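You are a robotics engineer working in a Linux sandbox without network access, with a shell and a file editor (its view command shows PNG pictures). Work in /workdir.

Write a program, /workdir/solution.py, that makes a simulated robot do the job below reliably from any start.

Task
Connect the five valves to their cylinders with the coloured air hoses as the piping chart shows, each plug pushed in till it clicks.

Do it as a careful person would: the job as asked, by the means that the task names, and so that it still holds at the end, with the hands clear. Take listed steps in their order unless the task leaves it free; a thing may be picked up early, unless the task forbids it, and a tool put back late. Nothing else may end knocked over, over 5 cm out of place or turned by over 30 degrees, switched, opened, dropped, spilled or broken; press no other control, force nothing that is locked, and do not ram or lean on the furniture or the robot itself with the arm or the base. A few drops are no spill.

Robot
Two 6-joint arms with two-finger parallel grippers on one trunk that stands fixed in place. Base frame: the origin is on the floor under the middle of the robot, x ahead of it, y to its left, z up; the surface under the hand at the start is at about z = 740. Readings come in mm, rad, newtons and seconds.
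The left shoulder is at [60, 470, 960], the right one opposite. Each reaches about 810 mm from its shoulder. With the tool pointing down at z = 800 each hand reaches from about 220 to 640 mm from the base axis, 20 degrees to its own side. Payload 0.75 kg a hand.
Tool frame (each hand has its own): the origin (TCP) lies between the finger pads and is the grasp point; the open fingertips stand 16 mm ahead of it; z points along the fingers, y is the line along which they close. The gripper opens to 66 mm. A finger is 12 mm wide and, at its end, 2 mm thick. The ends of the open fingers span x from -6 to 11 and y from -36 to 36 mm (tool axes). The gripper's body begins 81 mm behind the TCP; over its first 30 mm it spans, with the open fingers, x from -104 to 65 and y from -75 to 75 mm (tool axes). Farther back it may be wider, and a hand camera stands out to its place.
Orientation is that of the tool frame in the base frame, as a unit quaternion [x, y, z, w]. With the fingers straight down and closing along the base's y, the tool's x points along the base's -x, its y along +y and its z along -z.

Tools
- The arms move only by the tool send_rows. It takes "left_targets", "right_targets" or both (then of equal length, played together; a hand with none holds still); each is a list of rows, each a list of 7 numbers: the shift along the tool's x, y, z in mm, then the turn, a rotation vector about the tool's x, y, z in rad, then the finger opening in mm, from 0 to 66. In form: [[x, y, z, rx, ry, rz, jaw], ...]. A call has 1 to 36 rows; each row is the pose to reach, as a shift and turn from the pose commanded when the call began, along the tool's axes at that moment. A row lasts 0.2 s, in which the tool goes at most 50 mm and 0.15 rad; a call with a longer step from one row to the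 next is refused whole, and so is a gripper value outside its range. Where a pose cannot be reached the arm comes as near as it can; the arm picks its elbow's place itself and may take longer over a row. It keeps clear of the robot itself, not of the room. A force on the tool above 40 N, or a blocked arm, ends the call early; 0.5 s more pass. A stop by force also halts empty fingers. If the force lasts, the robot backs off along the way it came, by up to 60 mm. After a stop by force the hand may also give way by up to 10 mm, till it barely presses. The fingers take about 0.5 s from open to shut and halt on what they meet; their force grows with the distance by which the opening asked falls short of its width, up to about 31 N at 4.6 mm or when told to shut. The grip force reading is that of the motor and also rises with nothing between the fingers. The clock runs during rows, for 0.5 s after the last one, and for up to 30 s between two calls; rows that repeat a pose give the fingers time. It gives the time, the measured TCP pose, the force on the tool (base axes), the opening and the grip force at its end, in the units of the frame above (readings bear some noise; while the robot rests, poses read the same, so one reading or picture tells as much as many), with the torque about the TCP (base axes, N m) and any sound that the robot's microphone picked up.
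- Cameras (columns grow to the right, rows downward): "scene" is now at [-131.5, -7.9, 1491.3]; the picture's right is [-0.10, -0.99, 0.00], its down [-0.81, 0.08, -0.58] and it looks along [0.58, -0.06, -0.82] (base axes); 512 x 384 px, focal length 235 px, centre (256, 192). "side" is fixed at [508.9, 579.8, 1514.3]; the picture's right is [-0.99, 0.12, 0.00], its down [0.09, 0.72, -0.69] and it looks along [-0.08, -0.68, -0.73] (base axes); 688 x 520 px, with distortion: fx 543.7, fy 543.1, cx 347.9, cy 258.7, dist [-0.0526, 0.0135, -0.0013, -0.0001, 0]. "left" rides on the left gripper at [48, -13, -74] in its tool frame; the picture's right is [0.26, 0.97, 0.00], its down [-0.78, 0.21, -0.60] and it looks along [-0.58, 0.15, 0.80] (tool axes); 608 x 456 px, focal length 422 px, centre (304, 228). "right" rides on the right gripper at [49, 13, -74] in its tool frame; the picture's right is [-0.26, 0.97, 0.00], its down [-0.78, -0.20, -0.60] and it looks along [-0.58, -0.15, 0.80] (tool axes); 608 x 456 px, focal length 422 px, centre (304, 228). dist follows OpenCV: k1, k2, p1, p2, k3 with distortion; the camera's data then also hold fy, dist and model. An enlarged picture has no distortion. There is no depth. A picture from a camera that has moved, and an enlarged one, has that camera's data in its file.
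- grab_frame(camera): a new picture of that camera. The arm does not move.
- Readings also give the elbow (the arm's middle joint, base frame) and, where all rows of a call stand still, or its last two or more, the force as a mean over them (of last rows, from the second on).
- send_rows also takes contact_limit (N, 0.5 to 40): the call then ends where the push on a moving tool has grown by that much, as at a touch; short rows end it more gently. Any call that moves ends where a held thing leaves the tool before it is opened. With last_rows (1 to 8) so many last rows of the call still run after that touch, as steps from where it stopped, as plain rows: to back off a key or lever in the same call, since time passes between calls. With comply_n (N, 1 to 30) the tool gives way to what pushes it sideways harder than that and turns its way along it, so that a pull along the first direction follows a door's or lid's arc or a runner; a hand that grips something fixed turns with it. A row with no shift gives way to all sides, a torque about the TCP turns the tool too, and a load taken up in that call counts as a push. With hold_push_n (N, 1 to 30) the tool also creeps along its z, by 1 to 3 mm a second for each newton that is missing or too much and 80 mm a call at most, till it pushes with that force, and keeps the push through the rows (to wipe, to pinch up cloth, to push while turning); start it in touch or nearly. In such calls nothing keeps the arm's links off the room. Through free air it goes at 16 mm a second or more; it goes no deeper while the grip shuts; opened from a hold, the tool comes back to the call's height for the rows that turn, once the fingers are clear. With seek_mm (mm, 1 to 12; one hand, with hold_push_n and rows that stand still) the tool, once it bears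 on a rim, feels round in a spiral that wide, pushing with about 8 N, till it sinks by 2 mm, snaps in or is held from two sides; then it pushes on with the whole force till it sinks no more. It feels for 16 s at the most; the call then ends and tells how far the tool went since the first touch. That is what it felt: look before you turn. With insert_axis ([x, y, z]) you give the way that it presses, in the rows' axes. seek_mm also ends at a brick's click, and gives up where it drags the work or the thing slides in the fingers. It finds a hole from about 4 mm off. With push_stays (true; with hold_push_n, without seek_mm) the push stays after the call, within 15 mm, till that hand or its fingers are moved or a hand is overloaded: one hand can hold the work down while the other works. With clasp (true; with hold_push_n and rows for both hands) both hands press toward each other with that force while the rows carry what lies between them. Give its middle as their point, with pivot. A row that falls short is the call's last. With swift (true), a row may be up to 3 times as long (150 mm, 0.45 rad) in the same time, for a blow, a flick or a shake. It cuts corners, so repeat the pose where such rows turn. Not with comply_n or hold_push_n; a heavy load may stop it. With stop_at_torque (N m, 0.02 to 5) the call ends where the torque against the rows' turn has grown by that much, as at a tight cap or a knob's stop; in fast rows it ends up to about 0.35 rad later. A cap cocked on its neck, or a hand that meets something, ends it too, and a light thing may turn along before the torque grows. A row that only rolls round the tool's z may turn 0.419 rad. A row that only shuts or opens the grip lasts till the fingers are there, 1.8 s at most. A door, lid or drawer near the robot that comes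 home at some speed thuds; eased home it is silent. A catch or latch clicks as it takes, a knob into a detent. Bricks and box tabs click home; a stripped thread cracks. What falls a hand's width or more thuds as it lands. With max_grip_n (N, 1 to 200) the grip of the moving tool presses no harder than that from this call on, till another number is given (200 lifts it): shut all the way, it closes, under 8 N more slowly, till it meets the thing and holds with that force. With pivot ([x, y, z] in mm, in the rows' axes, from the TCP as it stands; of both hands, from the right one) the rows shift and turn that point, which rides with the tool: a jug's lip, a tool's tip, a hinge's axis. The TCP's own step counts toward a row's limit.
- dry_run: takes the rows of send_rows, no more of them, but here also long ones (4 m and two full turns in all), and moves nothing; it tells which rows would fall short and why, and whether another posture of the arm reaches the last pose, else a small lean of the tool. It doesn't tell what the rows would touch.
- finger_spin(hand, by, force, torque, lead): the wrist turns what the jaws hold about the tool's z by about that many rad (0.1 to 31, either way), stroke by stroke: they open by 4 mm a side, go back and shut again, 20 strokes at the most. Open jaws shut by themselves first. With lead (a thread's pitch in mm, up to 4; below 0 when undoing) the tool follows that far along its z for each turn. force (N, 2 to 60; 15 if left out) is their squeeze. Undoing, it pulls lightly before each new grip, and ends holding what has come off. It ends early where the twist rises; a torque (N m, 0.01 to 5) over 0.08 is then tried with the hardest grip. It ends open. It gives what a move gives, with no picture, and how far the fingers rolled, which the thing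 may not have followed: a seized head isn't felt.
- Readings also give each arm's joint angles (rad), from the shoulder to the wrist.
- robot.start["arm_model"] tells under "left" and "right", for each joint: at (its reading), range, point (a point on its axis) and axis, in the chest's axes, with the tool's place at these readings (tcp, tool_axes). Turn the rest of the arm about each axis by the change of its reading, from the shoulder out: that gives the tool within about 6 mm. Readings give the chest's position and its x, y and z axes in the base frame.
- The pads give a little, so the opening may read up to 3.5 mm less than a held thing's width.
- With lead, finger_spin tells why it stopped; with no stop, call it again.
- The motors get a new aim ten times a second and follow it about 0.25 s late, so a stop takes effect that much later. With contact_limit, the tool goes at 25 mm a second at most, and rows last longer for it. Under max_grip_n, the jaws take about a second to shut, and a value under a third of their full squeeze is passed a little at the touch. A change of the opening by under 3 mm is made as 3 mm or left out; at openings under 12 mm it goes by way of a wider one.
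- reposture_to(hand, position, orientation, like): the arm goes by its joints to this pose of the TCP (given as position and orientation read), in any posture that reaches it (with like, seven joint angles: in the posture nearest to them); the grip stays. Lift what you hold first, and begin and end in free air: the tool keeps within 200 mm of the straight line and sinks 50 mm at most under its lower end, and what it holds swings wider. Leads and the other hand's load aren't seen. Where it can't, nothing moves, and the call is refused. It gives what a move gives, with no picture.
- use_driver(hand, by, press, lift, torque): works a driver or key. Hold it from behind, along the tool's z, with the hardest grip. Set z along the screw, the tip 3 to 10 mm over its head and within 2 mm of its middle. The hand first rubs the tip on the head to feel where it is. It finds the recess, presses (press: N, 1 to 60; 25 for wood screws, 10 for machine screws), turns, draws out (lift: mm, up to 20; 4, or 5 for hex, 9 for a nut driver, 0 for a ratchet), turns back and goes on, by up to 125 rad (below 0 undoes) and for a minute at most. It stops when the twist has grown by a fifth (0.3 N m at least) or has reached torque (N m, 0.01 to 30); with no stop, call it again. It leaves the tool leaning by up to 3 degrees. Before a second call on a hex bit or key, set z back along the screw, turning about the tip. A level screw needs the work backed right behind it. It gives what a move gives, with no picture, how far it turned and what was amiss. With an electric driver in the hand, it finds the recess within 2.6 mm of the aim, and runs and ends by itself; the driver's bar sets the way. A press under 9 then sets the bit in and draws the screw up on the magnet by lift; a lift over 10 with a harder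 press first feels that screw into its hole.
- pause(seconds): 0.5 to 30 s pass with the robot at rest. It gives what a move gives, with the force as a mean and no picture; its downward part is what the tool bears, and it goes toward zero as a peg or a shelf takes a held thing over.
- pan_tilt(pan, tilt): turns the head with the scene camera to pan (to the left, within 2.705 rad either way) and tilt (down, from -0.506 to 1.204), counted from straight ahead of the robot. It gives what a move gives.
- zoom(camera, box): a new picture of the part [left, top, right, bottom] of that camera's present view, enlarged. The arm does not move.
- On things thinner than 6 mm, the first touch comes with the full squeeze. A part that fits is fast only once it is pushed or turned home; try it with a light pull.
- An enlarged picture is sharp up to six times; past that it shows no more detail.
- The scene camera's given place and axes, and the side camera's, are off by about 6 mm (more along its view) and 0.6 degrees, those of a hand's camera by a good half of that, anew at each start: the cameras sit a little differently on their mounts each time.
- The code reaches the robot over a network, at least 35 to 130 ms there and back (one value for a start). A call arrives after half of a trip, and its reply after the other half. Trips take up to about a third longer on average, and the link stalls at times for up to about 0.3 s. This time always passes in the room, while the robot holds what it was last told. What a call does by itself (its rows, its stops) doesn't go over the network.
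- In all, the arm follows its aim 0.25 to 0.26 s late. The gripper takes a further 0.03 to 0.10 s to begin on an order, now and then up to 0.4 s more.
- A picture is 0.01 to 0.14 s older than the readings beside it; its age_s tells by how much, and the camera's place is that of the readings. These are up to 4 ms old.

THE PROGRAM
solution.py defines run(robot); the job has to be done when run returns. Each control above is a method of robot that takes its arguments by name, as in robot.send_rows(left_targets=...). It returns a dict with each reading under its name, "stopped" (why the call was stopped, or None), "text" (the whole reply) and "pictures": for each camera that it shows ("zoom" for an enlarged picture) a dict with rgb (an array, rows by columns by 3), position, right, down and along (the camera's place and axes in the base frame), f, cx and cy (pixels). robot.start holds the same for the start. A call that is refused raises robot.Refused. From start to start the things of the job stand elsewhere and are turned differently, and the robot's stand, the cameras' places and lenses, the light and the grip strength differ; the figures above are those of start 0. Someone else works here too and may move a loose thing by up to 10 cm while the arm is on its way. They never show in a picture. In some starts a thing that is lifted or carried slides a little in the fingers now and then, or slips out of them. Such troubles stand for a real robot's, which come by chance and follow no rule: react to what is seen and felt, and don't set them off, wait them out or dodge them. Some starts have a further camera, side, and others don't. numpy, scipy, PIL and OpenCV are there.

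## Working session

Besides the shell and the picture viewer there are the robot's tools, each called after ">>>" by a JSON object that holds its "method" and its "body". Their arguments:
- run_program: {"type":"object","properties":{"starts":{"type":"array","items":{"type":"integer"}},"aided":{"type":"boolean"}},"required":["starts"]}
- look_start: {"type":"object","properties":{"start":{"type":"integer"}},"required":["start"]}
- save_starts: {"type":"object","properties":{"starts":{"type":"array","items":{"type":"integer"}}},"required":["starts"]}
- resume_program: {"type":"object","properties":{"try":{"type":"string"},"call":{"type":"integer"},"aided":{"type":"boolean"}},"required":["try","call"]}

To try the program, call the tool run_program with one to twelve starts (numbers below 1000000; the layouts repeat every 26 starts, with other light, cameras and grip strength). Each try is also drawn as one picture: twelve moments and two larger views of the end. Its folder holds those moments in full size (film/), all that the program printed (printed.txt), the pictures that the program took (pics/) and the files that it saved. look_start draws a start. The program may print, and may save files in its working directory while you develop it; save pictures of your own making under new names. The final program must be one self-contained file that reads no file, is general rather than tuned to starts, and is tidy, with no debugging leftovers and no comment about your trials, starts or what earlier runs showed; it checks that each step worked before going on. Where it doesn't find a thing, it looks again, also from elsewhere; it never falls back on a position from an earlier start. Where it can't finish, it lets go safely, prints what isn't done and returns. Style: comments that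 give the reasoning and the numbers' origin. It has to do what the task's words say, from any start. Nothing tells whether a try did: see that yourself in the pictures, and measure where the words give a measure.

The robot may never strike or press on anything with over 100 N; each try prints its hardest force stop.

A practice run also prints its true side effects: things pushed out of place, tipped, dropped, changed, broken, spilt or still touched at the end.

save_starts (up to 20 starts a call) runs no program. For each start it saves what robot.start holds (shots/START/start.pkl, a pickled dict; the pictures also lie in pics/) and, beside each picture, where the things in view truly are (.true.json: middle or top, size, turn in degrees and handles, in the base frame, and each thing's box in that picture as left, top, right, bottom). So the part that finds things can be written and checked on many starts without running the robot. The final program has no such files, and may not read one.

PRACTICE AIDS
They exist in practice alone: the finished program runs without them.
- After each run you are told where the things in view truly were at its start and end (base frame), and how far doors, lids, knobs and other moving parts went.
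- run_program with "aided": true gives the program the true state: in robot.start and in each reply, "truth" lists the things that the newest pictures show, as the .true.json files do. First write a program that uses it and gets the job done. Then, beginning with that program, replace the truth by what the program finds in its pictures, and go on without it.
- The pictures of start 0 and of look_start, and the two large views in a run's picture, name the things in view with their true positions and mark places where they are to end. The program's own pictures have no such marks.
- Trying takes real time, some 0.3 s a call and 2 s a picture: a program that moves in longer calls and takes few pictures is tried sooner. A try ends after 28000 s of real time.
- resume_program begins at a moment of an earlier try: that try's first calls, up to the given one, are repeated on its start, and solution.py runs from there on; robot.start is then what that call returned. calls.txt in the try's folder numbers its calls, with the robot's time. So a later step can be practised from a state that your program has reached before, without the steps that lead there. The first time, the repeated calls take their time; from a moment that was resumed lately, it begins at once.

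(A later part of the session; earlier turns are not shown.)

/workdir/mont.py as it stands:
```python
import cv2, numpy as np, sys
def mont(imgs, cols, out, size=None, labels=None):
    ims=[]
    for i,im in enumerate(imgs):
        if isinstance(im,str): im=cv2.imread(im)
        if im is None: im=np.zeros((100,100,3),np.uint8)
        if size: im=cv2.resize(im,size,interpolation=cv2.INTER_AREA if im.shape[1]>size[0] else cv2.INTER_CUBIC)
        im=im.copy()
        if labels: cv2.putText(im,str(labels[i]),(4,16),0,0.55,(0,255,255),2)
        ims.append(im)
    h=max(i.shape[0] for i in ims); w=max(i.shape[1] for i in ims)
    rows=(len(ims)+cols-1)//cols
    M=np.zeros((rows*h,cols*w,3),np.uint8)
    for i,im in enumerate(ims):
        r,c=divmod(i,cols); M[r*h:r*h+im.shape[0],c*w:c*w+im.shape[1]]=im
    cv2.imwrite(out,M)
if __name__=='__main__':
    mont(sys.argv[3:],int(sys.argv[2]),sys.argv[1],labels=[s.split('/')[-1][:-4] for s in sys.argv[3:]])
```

```bash
cd /workdir; cat src/p4_scene.py; cat src/dev.py
```

```text
# ---------------------------------------------------------------- the head camera

def top_view(views, to_camera, xs, ys, z):
    """The pictures laid on a level plane, rows along X and columns along Y, and which one shows each place."""
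    grid = np.stack(np.meshgrid(xs, ys, [z], indexing='ij'), -1)[:, :, 0]
    points = apply(to_camera, grid)
    pixels = [view.pixels(points) for view in views]
    margins = np.array([view.margin(uv) for view, uv in zip(views, pixels)])
    source = np.where(margins.max(0) > 1, margins.argmax(0), -1)
    image = np.zeros(grid.shape, np.float32)
    for i, (view, uv) in enumerate(zip(views, pixels)):
        image[source == i] = sample(view.rgb, uv)[source == i]
    return image, source


def locate_rack(views, bench_z):
    """The rack's pose in the base frame and the head camera's in the rack's, or None."""
    camera, height = views[0].pose, bench_z - BENCH
    xs, ys = np.arange(330., 760), np.arange(-650., 600)
    image, _ = top_view(views, inverse(camera), xs, ys, height)
    r, g, b = cv2.split(np.log(image + 10))
    brass = np.clip(np.minimum(r, g) - b - .2, 0, .4)
    # A ring is brass with none above, below or beside it, which a yellow hose cannot mimic.
    spot = cv2.blur(brass, (15, 15))
    around = [np.roll(spot, k, axis) for axis in (0, 1) for k in (-20, 20)]
    spot = np.clip(spot - np.max(around, 0), 0, .12)
    guesses = []
    for yaw in np.arange(-20, 20.1, 1) * DEG:
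        votes = sum(np.roll(spot, np.round([y * np.sin(yaw), -y * np.cos(yaw)]).astype(int), (0, 1)) for y in PORT_Y)
        i, j = np.unravel_index(votes.argmax(), votes.shape)
        guesses.append((votes.max(), yaw, xs[i], ys[j]))
    _, yaw, x, y = max(guesses)
    rough = frame(spin(Z, yaw), (x, y, height))
    # The rack stands level on the bench; the camera is off by some 6 mm and 0.6 degrees.
    place = lambda e: rough @ nudge([e[6], e[7], 0, 0, 0, e[8]])
    prior = np.diag(np.array([6, 6, 10, .6 * DEG, .6 * DEG, .6 * DEG, 30, 30, 5 * DEG]) ** 2)
    fit = Fit(views, rack_edges, lambda e: nudge(e[:6]) @ inverse(camera) @ place(e), prior, [6, 4, 3, 2, 2])
    return (place(fit.x), inverse(fit.pose)) if fit.share > .6 else None


def zoom_tiles(robot, whole, corners):
    """Enlarged pictures, side by side and overlapping, that cover some points of the base frame."""
    uv = whole.pixels(apply(inverse(whole.pose), corners))
    low, high = np.maximum(uv.min(0), 0), np.minimum(uv.max(0), whole.size)
    height = high[1] - low[1]
    width = min(height * 4 / 3, high[0] - low[0])
    count = int(np.ceil((high[0] - low[0] - 20) / (width - 20)))
    boxes = [[left, low[1], left + width, high[1]] for left in np.linspace(low[0], high[0] - width, count)]
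    return [zoom(robot, 'scene', b) for b in boxes]


def grab(robot, camera):
    return View(robot.grab_frame(camera=camera)['pictures'][camera])


def zoom(robot, camera, edges):
    return View(robot.zoom(camera=camera, box=[int(round(e)) for e in edges])['pictures']['zoom'])


def sheets(view, column):
    """Boxes round the upper part of the sheets of warm white paper in a picture, those near a column first."""
    r, g, b = cv2.split(np.log(view.rgb + 10))
    bright = np.minimum(g, b) > np.percentile(g, 95) - .45
    warmth = r - b - np.percentile((r - b)[bright], 25)
    found = []
    for rank, mask in enumerate([bright & (warmth > level) for level in (.07, .11, .04)]
                                + [g > np.percentile(g, 95) - .15]):
        mask = cv2.morphologyEx(np.uint8(mask), cv2.MORPH_OPEN, np.ones((2, 2)))
        for outline in cv2.findContours(mask, cv2.RETR_EXTERNAL, cv2.CHAIN_APPROX_SIMPLE)[0]:
            x, y, w, h = cv2.boundingRect(outline)
            if 60 < min(w, h) and max(w, h) < 220:
                edges = np.clip([x - 5, y - 3, x + w + 5, y + (w + 10) * .75 - 3], 0, np.tile(view.size, 2))
                found.append((abs(x + w / 2 - column) > w, rank, tuple(edges)))
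    return [edges for _, _, edges in sorted(found)]


# The shares of red, green and blue that each of the chart's inks takes from the paper.
INKS = {'red': (.2, .75, .72), 'blue': (.77, .6, .15), 'yellow': (.08, .22, .8), 'green': (.8, .4, .62),
        'black': (.82, .8, .78)}


def read_chart(view):
    """The hose colour for each port, or None.

    The chart draws the ten parts as a row of boxes in the order in which they stand on the rack,
    and each hose as a line of its colour that hangs from two boxes. A cut just under the boxes
    therefore meets ten thin strokes; all cuts that do so vote.
    """
    paper = cv2.blur(cv2.dilate(view.rgb, np.ones((41, 41))), (41, 41))
    ink = 1 - view.rgb / (paper + 1)
    inks = np.array([unit(share) for share in INKS.values()])
    columns, votes = np.arange(view.size[0]), collections.Counter()
    for slope, row in itertools.product(np.arange(-.2, .21, .02), range(0, view.size[1], 3)):
        cut = ink[np.clip(row + slope * (columns - columns.mean()), 0, view.size[1] - 1).astype(int), columns]
        flips = np.flatnonzero(np.diff(np.r_[0, cut.max(1) > .45, 0])).reshape(-1, 2)
        strokes = [cut[a:b].mean(0) for a, b in flips if 1 < b - a < 13 and cut[a:b].max() > .55]
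        if len(strokes) == len(PORTS):
            colours = tuple(list(INKS)[(inks @ stroke).argmax()] for stroke in strokes)
            if len({colours[port] for port in VALVES}) == 5 and all(colours.count(c) == 2 for c in INKS):
                votes[colours] += 1
    colours, count = max(votes.items(), key=lambda vote: vote[1], default=(None, 0))
    return colours if count >= max(3, .7 * votes.total()) else None


def distances(points, others):
    """Each point's distance from the nearest of some others."""
    return cdist(points, others).min(1, initial=1000)


GLOSS = 10.  # a highlight on a sleeve is narrower than this (mm)


class Survey:
    """What lies on the bench now, from the head camera's pictures; `camera` is its pose in the rack's frame."""

    XS, YS = np.arange(-400., 60, 2), np.arange(-600., 560, 2)

    def __init__(self, views, camera):
        self.views, self.T = views, inverse(camera)
        self.image, source = top_view(views, self.T, self.XS, self.YS, LYING)
        self.grid = np.stack(np.meshgrid(self.XS, self.YS, [LYING], indexing='ij'), -1)[:, :, 0]
        self.bench = np.median(self.image[(source >= 0) & (abs(self.grid[..., 0] + 120) < 100)
                                          & (abs(self.grid[..., 1]) < 350)], 0)
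        self.map_bench(source >= 0)
        self.lines = {colour: self.trace(colour) for colour in COLOURS}
        self.plugs = {colour: self.find(colour) for colour in COLOURS}
        self.over = {colour: self.covers(colour) for colour in COLOURS}

    def map_bench(self, seen):
        """Tells open bench, with whatever thin things lie on it, from bulky things and the void round it."""
        r, g, b = cv2.split(np.log((self.image + 10) / (self.bench + 10)))
        green = seen & (abs(g - r) < .14) & (abs(g - b) < .14)
        likes = likeness(self.image, self.bench, GLOSS / 2)
        # Hoses and plugs are under 25 mm thick, and side by side they are still not one colour.
        disc = cv2.getStructuringElement(cv2.MORPH_ELLIPSE, (13, 13))
        thick = lambda mask: cv2.morphologyEx(np.uint8(mask), cv2.MORPH_OPEN, disc) > 0
        self.hoses = {c: (like > .5) & ~thick(like > .5) for c, like in likes.items()}
        bulky = thick(~green & ~np.any(list(self.hoses.values()), 0))
        self.open = ~bulky & (self.grid[..., 0] < 0)
        for c in COLOURS:
            self.hoses[c] &= (cv2.erode(np.uint8(~bulky), np.ones((3, 3))) > 0) & (self.grid[..., 0] < -2)
        rack = (self.grid[..., 0] > -14) & (self.grid[..., 1] > -400) & (self.grid[..., 1] < 340)
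        void = np.minimum.accumulate(bulky)  # all that is before the bench's front edge
        # Each place's distance from things that stand on the bench, and from these or the bench's edges.
        self.things, self.foreign = (cv2.distanceTransform(np.uint8(~bulky | rack | spared), cv2.DIST_L2, 3) * 2
                                     for spared in (void, False))
        self.right_end = self.YS[(green & self.open).sum(0) > 10].min()

    def value(self, image, points):
        """A map's values at points of the rack's frame."""
        uv = np.stack([points[..., 1] - self.YS[0], points[..., 0] - self.XS[0]], -1) / 2 + .5
        return sample(np.float32(image), uv)

    def trace(self, colour):
        """The middle line of what shows of a hose, as points 5 mm apart; it may pass under other hoses."""
        grown = lambda colours, size: cv2.dilate(np.uint8(sum(self.hoses[c] for c in colours)), np.ones((size, size))) > 0
        own = self.hoses[colour] & (self.foreign > 12)
        if colour == 'black':  # the shaded side of any hose looks black, and so does the shadow by a bulky thing
            own &= ~grown(set(COLOURS) - {colour}, 5) & (self.things > 26)
        _, labels, stats, _ = cv2.connectedComponentsWithStats(np.uint8(own))
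        ways = grown(COLOURS, 5)
        points, areas = self.grid[ways], (stats[labels, cv2.CC_STAT_AREA] * own)[ways]
        if not (areas > 40).any():
            return np.zeros((0, 3))
        # The start is the largest piece of the hose; a lone shadow by a foreign thing is not taken for it.
        tree, own, groups = KDTree(points), areas > 8, cv2.connectedComponents(np.uint8(ways))[1][ways]
        sure = own & (self.foreign[ways] > 30)
        end = (areas * (1 + 100 * sure * (groups == np.bincount(groups, sure).argmax()))).argmax()
        graph = tree.sparse_distance_matrix(tree, 3, output_type='coo_matrix').multiply(np.where(own, 1, 12)).tocsr()
        # The place farthest along the hose from any of its points is an end, and from there the other end.
        for _ in range(2):
            cost, before = dijkstra(graph, indices=end, return_predecessors=True)
            gains = np.linalg.norm(points - points[np.maximum(before, 0)], axis=1) * np.where(own, 1, -.4)
            gone = np.zeros(len(points))
            for i in np.argsort(cost)[1:np.isfinite(cost).sum()]:
                gone[i] = gone[before[i]] + gains[i]
            end = gone.argmax()
        path = [end]
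        while before[path[-1]] >= 0:
            path.append(before[path[-1]])
        line = np.array([np.average(points[near], 0, own[near] + .01) for near in tree.query_ball_point(points[path], 9)])
        along = np.r_[0, np.linalg.norm(np.diff(line, axis=0), axis=1).cumsum()]
        return np.array([np.interp(np.arange(0, along[-1] + 1, 5), along, values) for values in line.T]).T

    def gaps(self, colour):
        """The places where a hose's colour is missing from its line, for each other hose that passes there."""
        line, others = self.lines[colour], [c for c in COLOURS if c != colour]
        line = np.linspace(line[:-1], line[1:], 3, endpoint=False).reshape(-1, 3)
        line = line[self.value(self.hoses[colour], line) < .3] if len(line) else line
        ranks = [distances(line, self.lines[c]) + 7 * (c == 'black') for c in others]  # black is traced least surely
        return {c: line[(distances(line, self.lines[c]) < 6) & (np.argmin(ranks, 0) == i)] for i, c in enumerate(others)}

    def covers(self, colour):
        """The hoses that lie on top of this one and so break its line.

        Black cannot be told from a shadow; it counts as under those that cross or touch it unbroken.
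        """
        if colour != 'black':
            return {c for c, gaps in self.gaps(colour).items() if len(gaps)}
        return {c for c, line in self.lines.items() if c != colour and (
            (distances(line, self.lines[colour]) < 6) & (distances(line, self.gaps(c)[colour]) > 25)).any()}

    def find(self, colour):
        """The loose plugs of a colour, best first; one that shows less clearly counts only at an end of its hose."""
        core = (cv2.blur(np.float32(self.hoses[colour]), (5, 5)) > .7) & (self.things > 12) & (self.grid[..., 0] < -18)
        plugs = []
        # With its highlight filled in, a black sleeve may merge with its hexagon; so it is tried both ways.
        for view, gloss in itertools.product(self.views, {0, GLOSS * (colour == 'black')}):
            like = likeness(view.rgb, self.bench, gloss * view.f / self.T[2, 3])[colour]
            for score, plug in find_plugs(view, self.T, like, self.grid[core], np.arange(0, 360, 6) * DEG):
                margin = view.margin(view.pixels(apply(self.T @ plug, [[-40, 0, 0], [25, 0, 0]]))).min()
                plugs.append((score + min(margin, 0) / 50, plug))
        kept, line = [], self.lines[colour]
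        for score, plug in sorted(plugs, key=lambda found: -found[0]):
            sleeve = apply(plug, GRIP * X)
            ends = [end for end in (line, line[::-1]) if len(line) > 12 and np.linalg.norm(end[0] - sleeve) < 28]
            if ends and (ends[0][0] - ends[0][10]) @ plug[:3, 0] < 0:  # a plug points away from its hose
                plug = plug @ frame(spin(Z, np.pi), 2 * GRIP * X)
            if score > (1 if ends else 1.25) and all(np.linalg.norm(sleeve - apply(k, GRIP * X)) > 22 for k in kept):
                kept.append(plug)
        return kept

    def shows_plug(self, port, colour):
        """Whether a port holds a sleeve of the colour. Black is told by the brass that it hides under the bore."""
        alongs, height = ((HEX_FRONT,), -6.5) if colour == 'black' else (range(-20, -3, 2), 0)
        points = apply(self.T @ seat(port), list(itertools.product(alongs, (-3, 0, 3), (height,))))
        view = max(self.views, key=lambda view: view.margin(view.pixels(points)).min())
        rgb = sample(view.rgb, view.pixels(points))
        r, g, b = np.log(rgb.mean(0) + 10)
        return min(r, g) - b < .1 if colour == 'black' else likeness(rgb, self.bench)[colour].mean() > .25

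    def clearance(self, points):
        """The least distance of points from the foreign things on the bench and from the bench's right end.

        Such things are taken to be up to 70 mm high and to fill all that they cover in the picture.
        """
        low = points[points[:, 2] < BENCH + 70]
        eye = inverse(self.T)[:3, 3]
        shadows = eye + (low - eye) * ((LYING - eye[2]) / (low[:, 2:] - eye[2]))
        return min(self.value(self.things, shadows).min() if len(low) else 99, points[:, 1].min() - self.right_end)

    def near(self, points, colours):
        """How near these hoses come to a point, or to any of several."""
        return min((distances(np.atleast_2d(points), self.lines[c]).min(initial=1000) for c in colours), default=1000)

    def finger_room(self, plug, colours):
        """How near (mm) the middle lines of these hoses come to where the fingers grip a plug.

        Another plug counts as two hoses side by side, and the fingers are narrow along the plug.
        """
        flanks = np.mgrid[-18:19:6, -5:6:10, 0:1].reshape(3, -1).T
        others = [self.lines[c] for c in colours] + [apply(p, flanks) for c in colours for p in self.plugs[c]]
        others = apply(inverse(plug), np.vstack(others + [1000 * Z])) - GRIP * X
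        others[:, 0] = np.maximum(abs(others[:, 0]) - 5, 0) * 2
        return np.linalg.norm(others, axis=1).min()


# ================= DEV LOGGING (not part of the final program)
import pickle, time, traceback, os
np.set_printoptions(precision=1, suppress=True, linewidth=220)
LOG = []; T0 = time.time(); STATE = dict(n=0, truth=None, t=0, k=0, out=[])
def say(*a):
    STATE['out'].append('[%d %.0fs] ' % (STATE['n'], STATE['t']) + ' '.join(str(x) for x in a))
class Spy:
    def __init__(s, robot): s.r = robot; s.start = robot.start; s.Refused = robot.Refused
    def __getattr__(s, name):
        def call(**k):
            r = getattr(s.r, name)(**k); STATE['n'] += 1; STATE['t'] = r.get('time_s', STATE['t'])
            if r.get('truth'): STATE['truth'] = r['truth']
            if r['stopped']: say('STOPPED', r['stopped'][:200])
            for l in r['text'].split('\n'):
                if 'heard' in l: say(l)
            return r
        return call
def _img(view, k=1):
    im = (255 * (np.clip(view.rgb[..., ::-1], 0, 255) / 255.) ** .7).astype('uint8')
    return cv2.resize(im, None, fx=k, fy=k, interpolation=cv2.INTER_CUBIC)
def _draw(view, model, T, im, k=1):
    E, uv, n, sc = project_edges(view, model(inverse(T)[:3, 3]), T)
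    if len(E):
        d, f = find_edges(view, E, uv, n, 2); good = f & (abs(d) < 2.5 * np.hypot(E[ACCURACY] * sc, .25))
        for p, g in zip(uv, good): cv2.circle(im, tuple(int(v * 16) for v in p * k - .5), 12, (255, 255, 0) if g else (0, 0, 255), -1, cv2.LINE_AA, 4)
def _save(tag, im, flip=True):
    im = np.ascontiguousarray(im[::-1, ::-1]) if flip else im
    cv2.imwrite('d%04d_%s.jpg' % (STATE['n'], tag), im, [1, 88])
def _patch(owner, name, after=None, before=None):
    old = getattr(owner, name) if owner else globals()[name]
    def new(*a, **k):
        if before: before(*a, **k)
        out = old(*a, **k)
        if after: after(out, *a, **k)
        return out
    setattr(owner, name, new) if owner else globals().__setitem__(name, new)
def _true(colour, near, hand):
    best = None
    for t in STATE['truth'] or []:
        if t['name'] == colour + ' hose plug':
            p = apply(inverse(hand.rack @ nudge(hand.errors[8:14])), t['centre'])
            if best is None or np.linalg.norm(p - near) < np.linalg.norm(best - near): best = p
    return None if best is None else best - near
_lastfit = {}
def _fit_plug(fit, view, colour, T, prior, search=True):
    _lastfit['plug'] = (view, colour, fit, view.hidden.copy())
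    if search: say('    search share %.2f x' % fit.share, fit.x[:3], fit.x[3:] / DEG)
    LOG.append(dict(kind='plugfit', n=STATE['n'], colour=colour, T=T, prior=prior, search=search, pose=fit.pose, share=fit.share, f=view.f))
_patch(None, 'fit_plug', _fit_plug)
def _plugpic(im=None, T=None):
    view, colour, fit, hidden = _lastfit['plug']; h, view.hidden = view.hidden, hidden
    im = _img(view) if im is None else im
    _draw(view, lambda e: plug_edges(e, colour), fit.pose if T is None else T, im); view.hidden = h
    return im
def _desc(T): return '%s yaw %.0f pitch %.1f' % (T[:3, 3], heading(T) / DEG, np.arcsin(T[2, 0]) / DEG)
_old_spot = Job.spot
def _spot(hand, step, expected, doubt):
    plug = _old_spot(hand, step, expected, doubt)
    if plug is None: say(' spot NONE')
    else: say(' spot', _desc(plug), 'moved', plug[:3, 3] - expected[:3, 3])
    if not step.bare: _save('spot', _plugpic())
    return plug
Job.spot = staticmethod(_spot)
def _hose(F, view, colour, T):
    im = _img(view)
    for G, c in ((T, (0, 0, 255)), (F, (255, 255, 0))):
        if G is not None: cv2.polylines(im, [view.pixels(apply(G, [[-18, 0, 0], [18, 0, 0]])).astype(int)], False, c, 1)
    _save('spot', im)
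_patch(None, 'find_hose', _hose)
def _held(held): return 'held %s lean %.1f skew %.1f' % (apply(held, GRIP * X), np.arctan2(held[2, 0], -held[0, 0]) / DEG, np.arcsin(held[1, 0]) / DEG)
_patch(Job, 'take', lambda out, job, s: say(' took gap', s.hand.gap, _held(s.hand.held)), lambda job, s: say('TAKE', s.hand.side, s.colour, PORTS[s.port], _desc(s.handle), 'lean %.0f roll %.0f' % (s.grip.lean / DEG, s.grip.roll / DEG), 'back' * s.grip.backward, 'BARE' * bool(s.bare), 'crowd %.2f cost %.0f' % (job.crowding(s.colour, s.handle), s.cost)) or STATE.update(k=STATE['k'] + 1))
_patch(Job, 'grasp', None, lambda job, s: s.port is None and say('PIN', s.hand.side, s.colour, _desc(s.handle), 'lean %.0f roll %.0f' % (s.grip.lean / DEG, s.grip.roll / DEG), 'BARE' * bool(s.bare), 'cost %.0f' % s.cost))
_patch(Job, 'lay_down', None, lambda job, s, place, via=(): (STATE.pop('port', None), say('LAY', _desc(place), 'SWING' * bool(via))))
def _feel(out, job, hand, view, colour, search):
    if 'felt' not in STATE: say(' felt', _held(hand.held), 'share %.2f' % hand.clarity); _save('took', _plugpic(None, hand.mount @ hand.held)); STATE['felt'] = 1
_patch(Job, 'feel', _feel)
def _sight(out, hand, view, y, wide=0):
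    im = _img(view); _draw(view, rack_edges, hand.to_camera(), im); _lastfit['rack'] = im
    if wide: say(' sight', hand.side, out is not None, numbers(hand.fix)[:3], numbers(hand.fix)[3:] / DEG); _save('cal', im)
_patch(Hand, 'sight_rack', _sight)
def _align(out, job, hand, colour, port, search=False, wide=0):
    P = hand.pose() @ hand.held; at = frame(p=PORT_Y[port] * Y); fx = numbers(inverse(at) @ hand.fix @ at)
    say('  align tip', job.tip(hand, port), 'dir %.1f %.1f' % (heading(P) / DEG, np.arcsin(P[2, 0]) / DEG), _held(hand.held), 'share %.2f' % _lastfit['plug'][2].share, 'rack', out is not None, 'fix', fx[:3], fx[3:] / DEG)
    _save('align', _plugpic(_lastfit['rack'], hand.mount @ hand.held)); STATE['port'] = port
_patch(Job, 'align', _align)
_patch(Job, 'plug_in', lambda *a: say('SEATED'), lambda job, s: (say('PLUG', s.colour, PORTS[s.port], np.round((port_roll(s.hand, s.hand.held, s.port) or (0, 0))[1] / DEG), 'far', s.far), STATE.pop('port', None), STATE.pop('felt', None)))
_patch(Job, 'push', lambda out, job, hand, port, *a: say('  push', job.robot.clicks > len(job.seated), 'f', STATE.get('lastf'), 'depth %.1f' % job.tip(hand, port)[0], 'lag0 %.0f' % (1e3 * (hand.aim - hand.q)[0])), lambda job, hand, port, *a: say('  touch', job.tip(hand, port)))
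_patch(Hand, 'press', None, lambda hand, T, lead, force, at: STATE.update(force=force[0], lastf=force[0]))
def _sent(out, hand, aims):
    LOG.append(dict(kind='move', n=STATE['n'], side=hand.side, q=hand.q, aim=hand.aim, pose=hand.pose(), gap=hand.gap, F=hand.reply[hand.side + '_wrist_force']))
    if 'port' in STATE and hand.held is not None:
        P = hand.pose() @ hand.held
        say('     tip', Job.tip(hand, STATE['port']), 'dir %.1f %.1f' % (heading(P) / DEG, np.arcsin(P[2, 0]) / DEG), 'f', STATE.pop('force', ''), 'F', np.array(hand.reply[hand.side + '_wrist_force']), 'lag', np.round((hand.aim - hand.q) * 1e3).astype(int))
_patch(Hand, 'send', _sent)
def _survey(out, S, views, camera):
    STATE.pop('port', None)
    im = (255 * (S.image[..., ::-1] / 255) ** .75).astype('uint8')
    cv2.drawContours(im, cv2.findContours(np.uint8(S.open), cv2.RETR_LIST, cv2.CHAIN_APPROX_NONE)[0], -1, (255, 0, 255), 1)
    px = lambda p: (int((p[1] - S.YS[0]) / 2), int((p[0] - S.XS[0]) / 2))
    for c, l in S.lines.items():
        if len(l): [cv2.circle(im, px(p), 4, (255, 255, 255), 1) for p in l[[0, -1]]]
    for c, l in S.plugs.items():
        for F in l: cv2.arrowedLine(im, px(F[:3, 3]), px(apply(F, [50, 0, 0])), (255, 255, 255), 1)
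    _save('survey', im); LOG.append(dict(kind='survey', n=STATE['n'], camera=camera, count=len(views), truth=STATE['truth']))
_patch(Survey, '__init__', _survey)
_print = print
def print(*a): say('PRINT', *a)
def run(robot):
    job = Job(Spy(robot))
    try:
        if 'RESUME' in globals(): RESUME(job)
        job.work()
    except Exception: say(traceback.format_exc()); _print(traceback.format_exc()[-500:])
    _print('seated', len(job.seated), 'steps', STATE['k'], 'cpu %.0f' % time.process_time(), 'real %.0f' % (time.time() - T0))
    open('dev.txt', 'w').write('\n'.join(STATE['out']) + '\n')
    pickle.dump(dict(log=LOG, colours=job.colours, hands=[dict(side=h.side, rack=h.rack, mount=h.mount, errors=h.errors) for h in job.hands]), open('log.pkl', 'wb'))
_old_travel = travel
def travel(hand, goal, survey, held=None, pace=1.):
    _old_travel(hand, goal, survey, held, pace)
    if held is not None: say('  carried', (hand.pose() @ held)[:3, 3], 'err', hand.pose()[:3, 3] - goal[:3, 3], 'F', np.array(hand.reply[hand.side + '_wrist_force']))
MOST_STEPS = 26
```

```bash
cd /workdir; R=runs/034_start109; python3 mont.py v/a.png 3 $R/d0007_survey.jpg $R/d0031_survey.jpg $R/d0134_survey.jpg $R/d0203_survey.jpg $R/d0330_survey.jpg $R/d0469_survey.jpg $R/d0513_survey.jpg $R/d0537_survey.jpg $R/d0681_survey.jpg;  python3 mont.py v/b.png 3 $R/d0703_survey.jpg $R/d0725_survey.jpg $R/d0754_survey.jpg $R/d0776_survey.jpg $R/d0797_survey.jpg $R/d0818_survey.jpg $R/d0843_survey.jpg $R/d0867_survey.jpg $R/d0889_survey.jpg $R/d0932_survey.jpg $R/d0957_survey.jpg
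```

```text
(no output)
```

View /workdir/v/a.png

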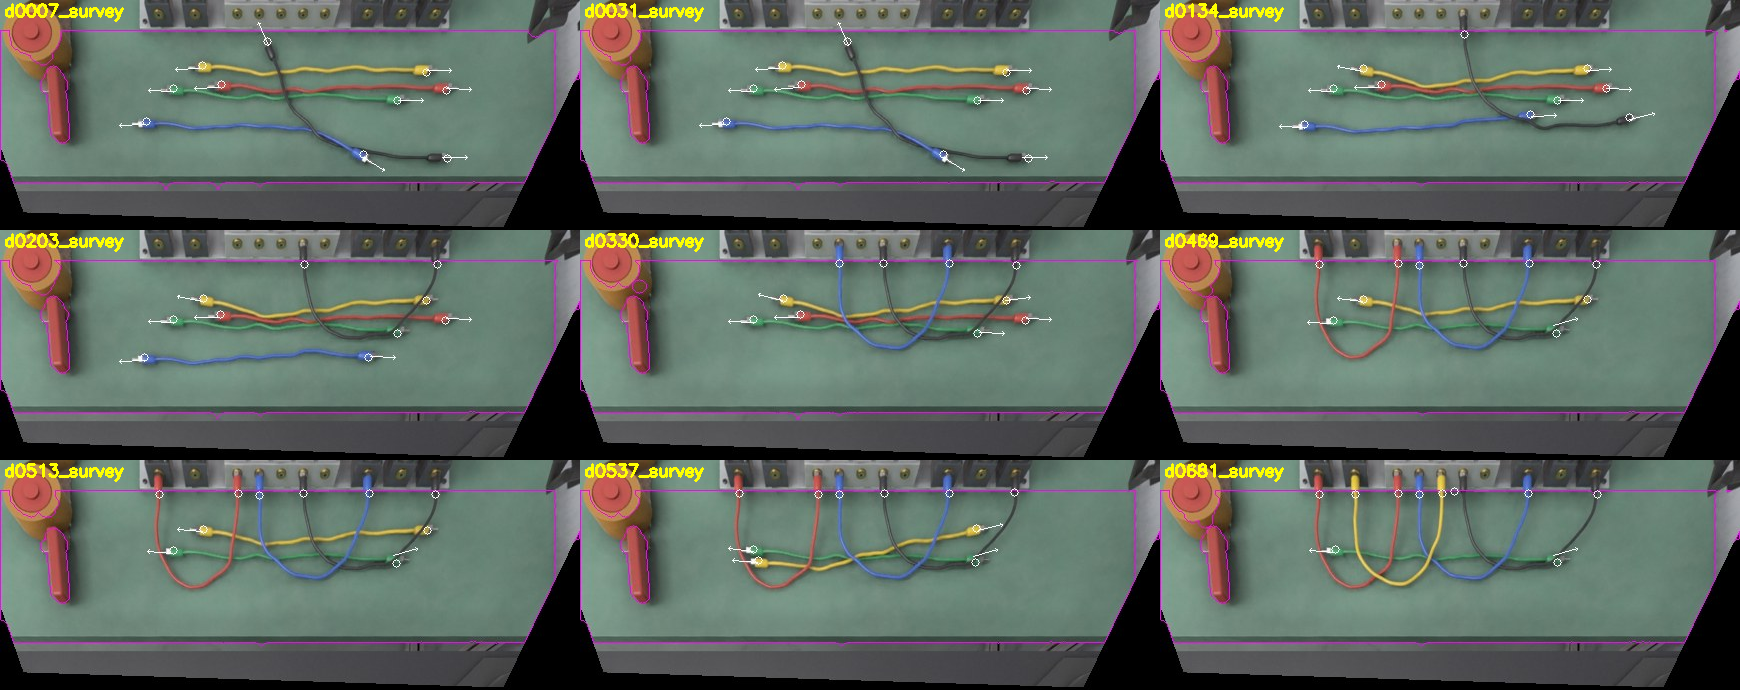

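View /workdir/v/b.png

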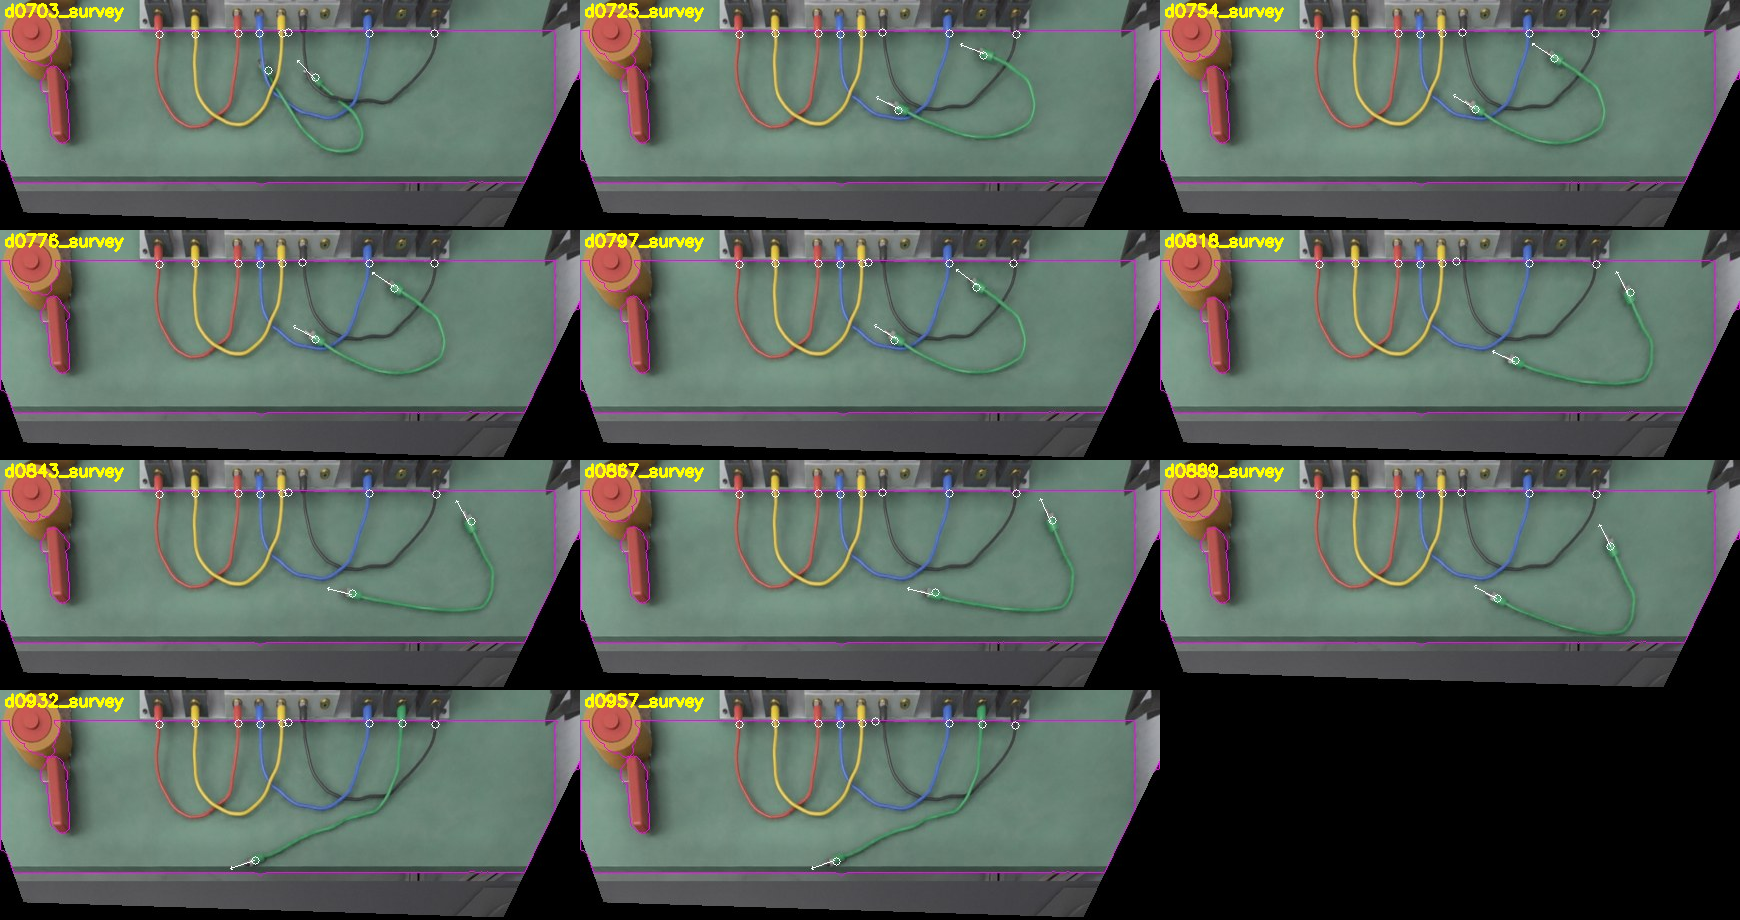

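```bash
cd /workdir; awk -F'[][ ]' '$2>=797' runs/034_start109/dev.txt | grep -v "     tip" | cut -c1-200 | head -80; cat src/p1_geometry.py
```

```text
[797 1164s] TAKE right green LANE 4 [-125.4 -320.3  -31.3] yaw 20 pitch 0.0 lean 0 roll 0  BARE crowd 0.00 cost 537
[799 1168s]  spot [-133.6 -297.6  -30.1] yaw 26 pitch 0.0 moved [-8.2 22.7  1.2]
[801 1169s]  spot [-131.4 -301.7  -24.3] yaw 24 pitch 0.0 moved [ 2.2 -4.2  5.8]
[808 1177s]  took gap 1.2 held [3.6 0.  8.3] lean 0.8 skew -0.0
[808 1177s] LAY [-167.  -400.3  -31.3] yaw 20 pitch 0.0 
[809 1180s]   carried [-164.8 -401.2   -0.5] err [ 2.3 -0.8  1.3] F [-0.4 -0.2  3.2]
[818 1188s] TAKE right green VALVE E [ -68.  -375.3  -31.3] yaw 26 pitch 0.0 lean 40 roll 0   crowd 0.00 cost 483
[820 1193s]     search share 0.89 x [ 1.4 -0.1 -1.6] [-6.3 -0.3  0.7]
[820 1193s]  spot [ -66.7 -374.8  -32.9] yaw 26 pitch 0.3 moved [ 1.3  0.5 -1.6]
[822 1195s]     search share 0.90 x [ 0.2 -0.4  0.2] [-7.3  0.2 -0.3]
[822 1195s]  spot [ -66.3 -375.1  -32.6] yaw 26 pitch 0.1 moved [ 0.4 -0.3  0.2]
[831 1205s]  took gap 13.5 held [5.3 0.  9.4] lean 40.4 skew -0.0
[831 1205s] PLUG green VALVE E 0.0 far [-150.  -424.   -31.3]
[832 1205s]     search share 0.82 x [ 0.3 -0.1  0.8] [-6.9 -0.6 -0.3]
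[832 1205s]  felt held [ 4.6 -0.   9. ] lean 39.8 skew -0.3 share 0.82
[832 1205s] PRINT Setback with the green hose: the port is out of reach with this grip
[833 1207s] LAY [ -66.3 -375.1  -32.6] yaw 26 pitch 0.1 
[834 1210s]   carried [ -67.  -376.    -2.3] err [ 0.1 -0.4  0.8] F [ 0.  -0.4  2.9]
[843 1221s] TAKE right green VALVE E [-209.1 -143.2  -31.3] yaw 76 pitch 0.0 lean 40 roll 0   crowd 0.00 cost 530
[845 1226s]     search share 0.87 x [ 2.1 -1.4 -1.1] [ 7.6 -1.   0.2]
[845 1226s]  spot [-207.3 -141.4  -32.4] yaw 76 pitch 1.0 moved [ 1.8  1.7 -1.1]
[847 1229s]     search share 0.93 x [-0.6 -0.3  0.5] [7.7 0.3 0. ]
[847 1229s]  spot [-207.2 -142.1  -32. ] yaw 76 pitch 0.7 moved [ 0.1 -0.7  0.4]
[855 1238s]  took gap 13.2 held [6.1 0.  9.6] lean 40.2 skew 0.0
[855 1238s] PLUG green VALVE E 0.0 far [-150.  -424.   -31.3]
[856 1238s]     search share 0.79 x [ 0.4 -0.   1.1] [ 7.8  0.3 -0.1]
[856 1238s]  felt held [ 5.1 -0.   8.9] lean 40.5 skew -0.1 share 0.79
[856 1238s] PRINT Setback with the green hose: the port is out of reach with this grip
[857 1239s] LAY [-207.2 -142.1  -32. ] yaw 76 pitch 0.7 
[858 1242s]   carried [-206.6 -143.9   -2.8] err [ 0.8 -0.5 -0.1] F [ 0.6 -0.2  0.9]
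[867 1253s] TAKE right green LANE 4 [ -62.1 -380.5  -31.3] yaw 24 pitch 0.0 lean 40 roll 0   crowd 0.00 cost 586
[869 1259s]     search share 0.89 x [ 0.1 -0.9 -1.6] [-7.2 -0.2 -0.4]
[869 1259s]  spot [ -61.6 -381.3  -32.9] yaw 24 pitch 0.2 moved [ 0.5 -0.8 -1.6]
[871 1261s]     search share 0.89 x [0.3 0.  0. ] [-6.7  0.1 -0.1]
[871 1261s]  spot [ -61.4 -381.1  -32.9] yaw 23 pitch 0.1 moved [0.3 0.2 0. ]
[879 1270s]  took gap 13.2 held [5.2 0.  9.7] lean 39.9 skew -0.0
[879 1270s] LAY [-115.  -340.5  -31.3] yaw 24 pitch 0.0 
[880 1274s]   carried [-114.9 -339.2   -1. ] err [1.  1.7 1.6] F [1.1 0.9 3.5]
[889 1285s] TAKE right green LANE 4 [-113.1 -341.1  -31.3] yaw 26 pitch 0.0 lean 40 roll 12   crowd 0.00 cost 539
[891 1290s]     search share 0.90 x [ 0.  -0.3 -0.8] [-7.6 -0.3  0.1]
[891 1290s]  spot [-112.9 -341.4  -32.1] yaw 26 pitch 0.3 moved [ 0.2 -0.3 -0.8]
[893 1292s]     search share 0.90 x [-0.2 -0.5  0.2] [-7.6  0.3 -0.4]
[893 1292s]  spot [-112.8 -341.9  -31.9] yaw 25 pitch -0.1 moved [ 0.1 -0.6  0.2]
[901 1301s]  took gap 13.8 held [ 5.8  0.  12.6] lean 39.8 skew 0.0
[901 1301s] PLUG green LANE 4 32.0 far None
[902 1301s]     search share 0.74 x [ 0.8 -0.1  0.3] [-18.   -0.7  -0.2]
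[902 1301s]  felt held [ 5. -0. 13.] lean 39.2 skew -0.2 share 0.74
[903 1306s]   carried [ -85.5 -229.9    2.3] err [-1.   0.1  0.2] F [-3.8 -1.1  4.1]
[904 1306s]   align tip [-62.3  -0.4   2.3] dir 0.2 0.2 held [ 5. -0. 13.] lean 39.3 skew -0.1 share 0.76 rack True fix [-0.6  0.4 -0. ] [ 0.1  0.  -0.1]
[909 1310s]   align tip [-18.3   0.2  -0.8] dir 0.1 0.2 held [ 5. -0. 13.] lean 39.2 skew -0.1 share 0.76 rack True fix [-0.9  0.5  0.3] [ 0.  -0.1 -0.2]
[912 1312s]   align tip [-7.2 -0.3  0.8] dir -0.0 0.1 held [ 5. -0. 13.] lean 39.2 skew -0.2 share 0.81 rack True fix [-0.8  0.4  0.5] [-0.  -0.2 -0.1]
[915 1315s]   touch [ 1.4 -0.1  0.6]
[924 1326s] heard: snap
[924 1326s]   push True f 14.0 depth 12.8 lag0 -38
[928 1331s] SEATED
[932 1336s] TAKE right green VALVE E [-281.    50.5  -31.3] yaw 108 pitch 0.0 lean 40 roll 0   crowd 0.00 cost 300
[934 1342s]     search share 0.83 x [ 4.2 -0.3 -2.7] [-25.9  -1.1   3.2]
[934 1342s]  spot [-281.8   53.3  -33.3] yaw 111 pitch 1.1 moved [-0.7  2.8 -2. ]
[936 1344s]     search share 0.88 x [-1.4  0.1  1.2] [-25.1   0.5  -0. ]
[936 1344s]  spot [-281.4   51.9  -32.1] yaw 111 pitch 0.6 moved [ 0.4 -1.4  1.2]
[945 1354s]  took gap 14.1 held [5.3 0.  9.1] lean 40.5 skew -0.0
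[945 1354s] PLUG green VALVE E 0.0 far None
[946 1354s]     search share 0.76 x [-0.7 -0.2  1.2] [-18.9  -0.2  -0. ]
[946 1354s]  felt held [ 5.1 -0.2  7.7] lean 40.3 skew -0.0 share 0.76
[946 1354s] PRINT Setback with the green hose: the port is out of reach with this grip
[947 1355s] LAY [-281.4   51.9  -32.1] yaw 111 pitch 0.6 
[948 1357s]   carried [-280.8   50.3   -0.4] err [-0.4  0.3  1.5] F [ 0.5 -0.5  2.6]
import collections
import contextlib
import itertools

import cv2
import numpy as np
from scipy.optimize import least_squares
from scipy.sparse.csgraph import dijkstra
from scipy.spatial import KDTree
from scipy.spatial.distance import cdist
from scipy.spatial.transform import Rotation

X, Y, Z = np.eye(3)
DEG = np.pi / 180


# ---------------------------------------------------------------- geometry

def unit(v):
    v = np.asarray(v, float)
    return v / (np.linalg.norm(v) + 1e-12)


def wrap(angle):
    return (angle + np.pi) % (2 * np.pi) - np.pi


def spin(axis, angle):
    """Rotation matrix about a unit axis."""
    x, y, z = axis
    c, s = np.cos(angle), np.sin(angle)
    k = 1 - c
    return np.array([[c + x * x * k, x * y * k - z * s, x * z * k + y * s],
                     [x * y * k + z * s, c + y * y * k, y * z * k - x * s],
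                     [x * z * k - y * s, y * z * k + x * s, c + z * z * k]])


def nearest_rotation(M):
    u, _, v = np.linalg.svd(M)
    return u @ v


def angle_about(axis, u, v):
    """The turn about an axis that takes u toward v."""
    x, y, z = axis
    across = np.array([y * u[2] - z * u[1], z * u[0] - x * u[2], x * u[1] - y * u[0]])
    return np.arctan2(across @ v, u @ v - (axis @ u) * (axis @ v))


def frame(R=np.eye(3), p=(0, 0, 0)):
    T = np.eye(4)
    T[:3, :3], T[:3, 3] = R, p
    return T


def inverse(T):
    return frame(T[:3, :3].T, -T[:3, :3].T @ T[:3, 3])


def apply(T, points):
    return np.asarray(points, float) @ T[:3, :3].T + T[:3, 3]


def nudge(x):
    """The frame for six numbers: a shift and a rotation vector."""
    return frame(spin(unit(x[3:6]), np.linalg.norm(x[3:6])), x[:3])


def numbers(T):
    """The reverse of nudge."""
    return np.r_[T[:3, 3], Rotation.from_matrix(T[:3, :3]).as_rotvec()]


def shifted(T, by):
    return frame(T[:3, :3], T[:3, 3] + by)


def between(A, B, share):
    """The pose part of the way from A to B: straight, and turning evenly."""
    return A @ nudge(share * numbers(inverse(A) @ B))


def heading(T):
    return np.arctan2(T[1, 0], T[0, 0])


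def spread(shift, turn):
    """Covariance of a nudge from standard deviations in mm and degrees."""
    return np.diag(np.r_[np.broadcast_to(shift, 3), np.broadcast_to(turn, 3) * DEG] ** 2)


class Arm:
    """Kinematics of one arm as its motors see it, in the base frame."""

    JOINTS = [0, 1, 3, 4, 5, 6]  # the readings hold a seventh angle that never moves

    def __init__(self, start, side):
        model = start['arm_model'][side]
        chest = frame(np.array(start['chest axes'], float).T, start['chest position'])
        pick = lambda name: np.array(model[name], float)[self.JOINTS]
        self.at, self.range = pick('at'), pick('range')
        self.points = apply(chest, pick('point'))
        self.axes = np.array([unit(chest[:3, :3] @ a) for a in pick('axis')])
        self.tool = chest @ frame(nearest_rotation(np.array(model['tool_axes']).T), model['tcp'])
        self.wrist = apply(inverse(self.tool), self.points[4])

    def chain(self, q):
        """The tool's pose, and a point and the direction of each joint's axis."""
        R, t, points, axes = np.eye(3), np.zeros(3), [], []
        for axis, point, angle in zip(self.axes, self.points, q - self.at):
            points.append(R @ point + t)
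            axes.append(R @ axis)
            turn = spin(axis, angle)
            t, R = t + R @ (point - turn @ point), R @ turn
        return frame(R, t) @ self.tool, np.array(points), np.array(axes)

    def pose(self, q):
        return self.chain(q)[0]

    def jacobian(self, q, at):
        """Shift of a point on the tool (rows 0-2) and turn (rows 3-5) per radian of each joint."""
        _, points, axes = self.chain(q)
        return np.vstack([np.cross(axes, at - points).T, axes.T])

    def load(self, q):
        """Gravity's torque on each joint in N m, for rough masses at elbow, wrist and gripper."""
        T, points, axes = self.chain(q)
        weights = ((2, points[2], 7.), (3, points[4], 7.), (6, apply(T, [-10, 0, -120]), 8.))
        torque = np.zeros(6)
        for carriers, place, newtons in weights:
            torque[:carriers] += (np.cross(place - points, -newtons * Z) * axes).sum(1)[:carriers]
        return torque / 1000

    def angles(self, T):
        """Joint angles for a tool pose, elbow up and wrist bent down; None beyond the arm's length."""
        a, at = self.axes, self.at
        shoulder, elbow, wrist = self.points[[1, 2, 4]]
        goal = apply(T, self.wrist) - shoulder
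        upper, fore = elbow - shoulder, wrist - elbow
        bend = (goal @ goal - upper @ upper - fore @ fore) / (2 * np.sqrt((upper @ upper) * (fore @ fore)))
        if abs(bend) > 1:
            return None
        d = np.zeros(6)
        d[0] = angle_about(a[0], wrist - shoulder, goal)
        bent = angle_about(a[2], upper, fore)
        d[2] = np.sign(bent) * np.arccos(bend) - bent
        R0, R2 = spin(a[0], d[0]), spin(a[2], d[2])
        d[1] = angle_about(a[1], upper + R2 @ fore, R0.T @ goal)
        rest = (R0 @ spin(a[1], d[1]) @ R2).T @ T[:3, :3] @ self.tool[:3, :3].T
        along = rest @ a[5]
        tip, tipped = np.arccos(np.clip(a[3] @ along, -1, 1)), angle_about(a[4], a[3], a[5])
        d[4] = max(wrap(at[4] + k * tip - tipped) for k in (1, -1)) - at[4]
        R4 = spin(a[4], d[4])
        d[3] = angle_about(a[3], R4 @ a[5], along)
        d[5] = angle_about(a[5], a[4], (spin(a[3], d[3]) @ R4).T @ rest @ a[4])
        return wrap(at + d)

    def room(self, q):
        """Radians to the nearest joint limit, or to the straight wrist at which the arm sticks."""
        if q is None:
            return -1.
        return min((q - self.range[:, 0]).min(), (self.range[:, 1] - q).min(), q[4] - .2)
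```

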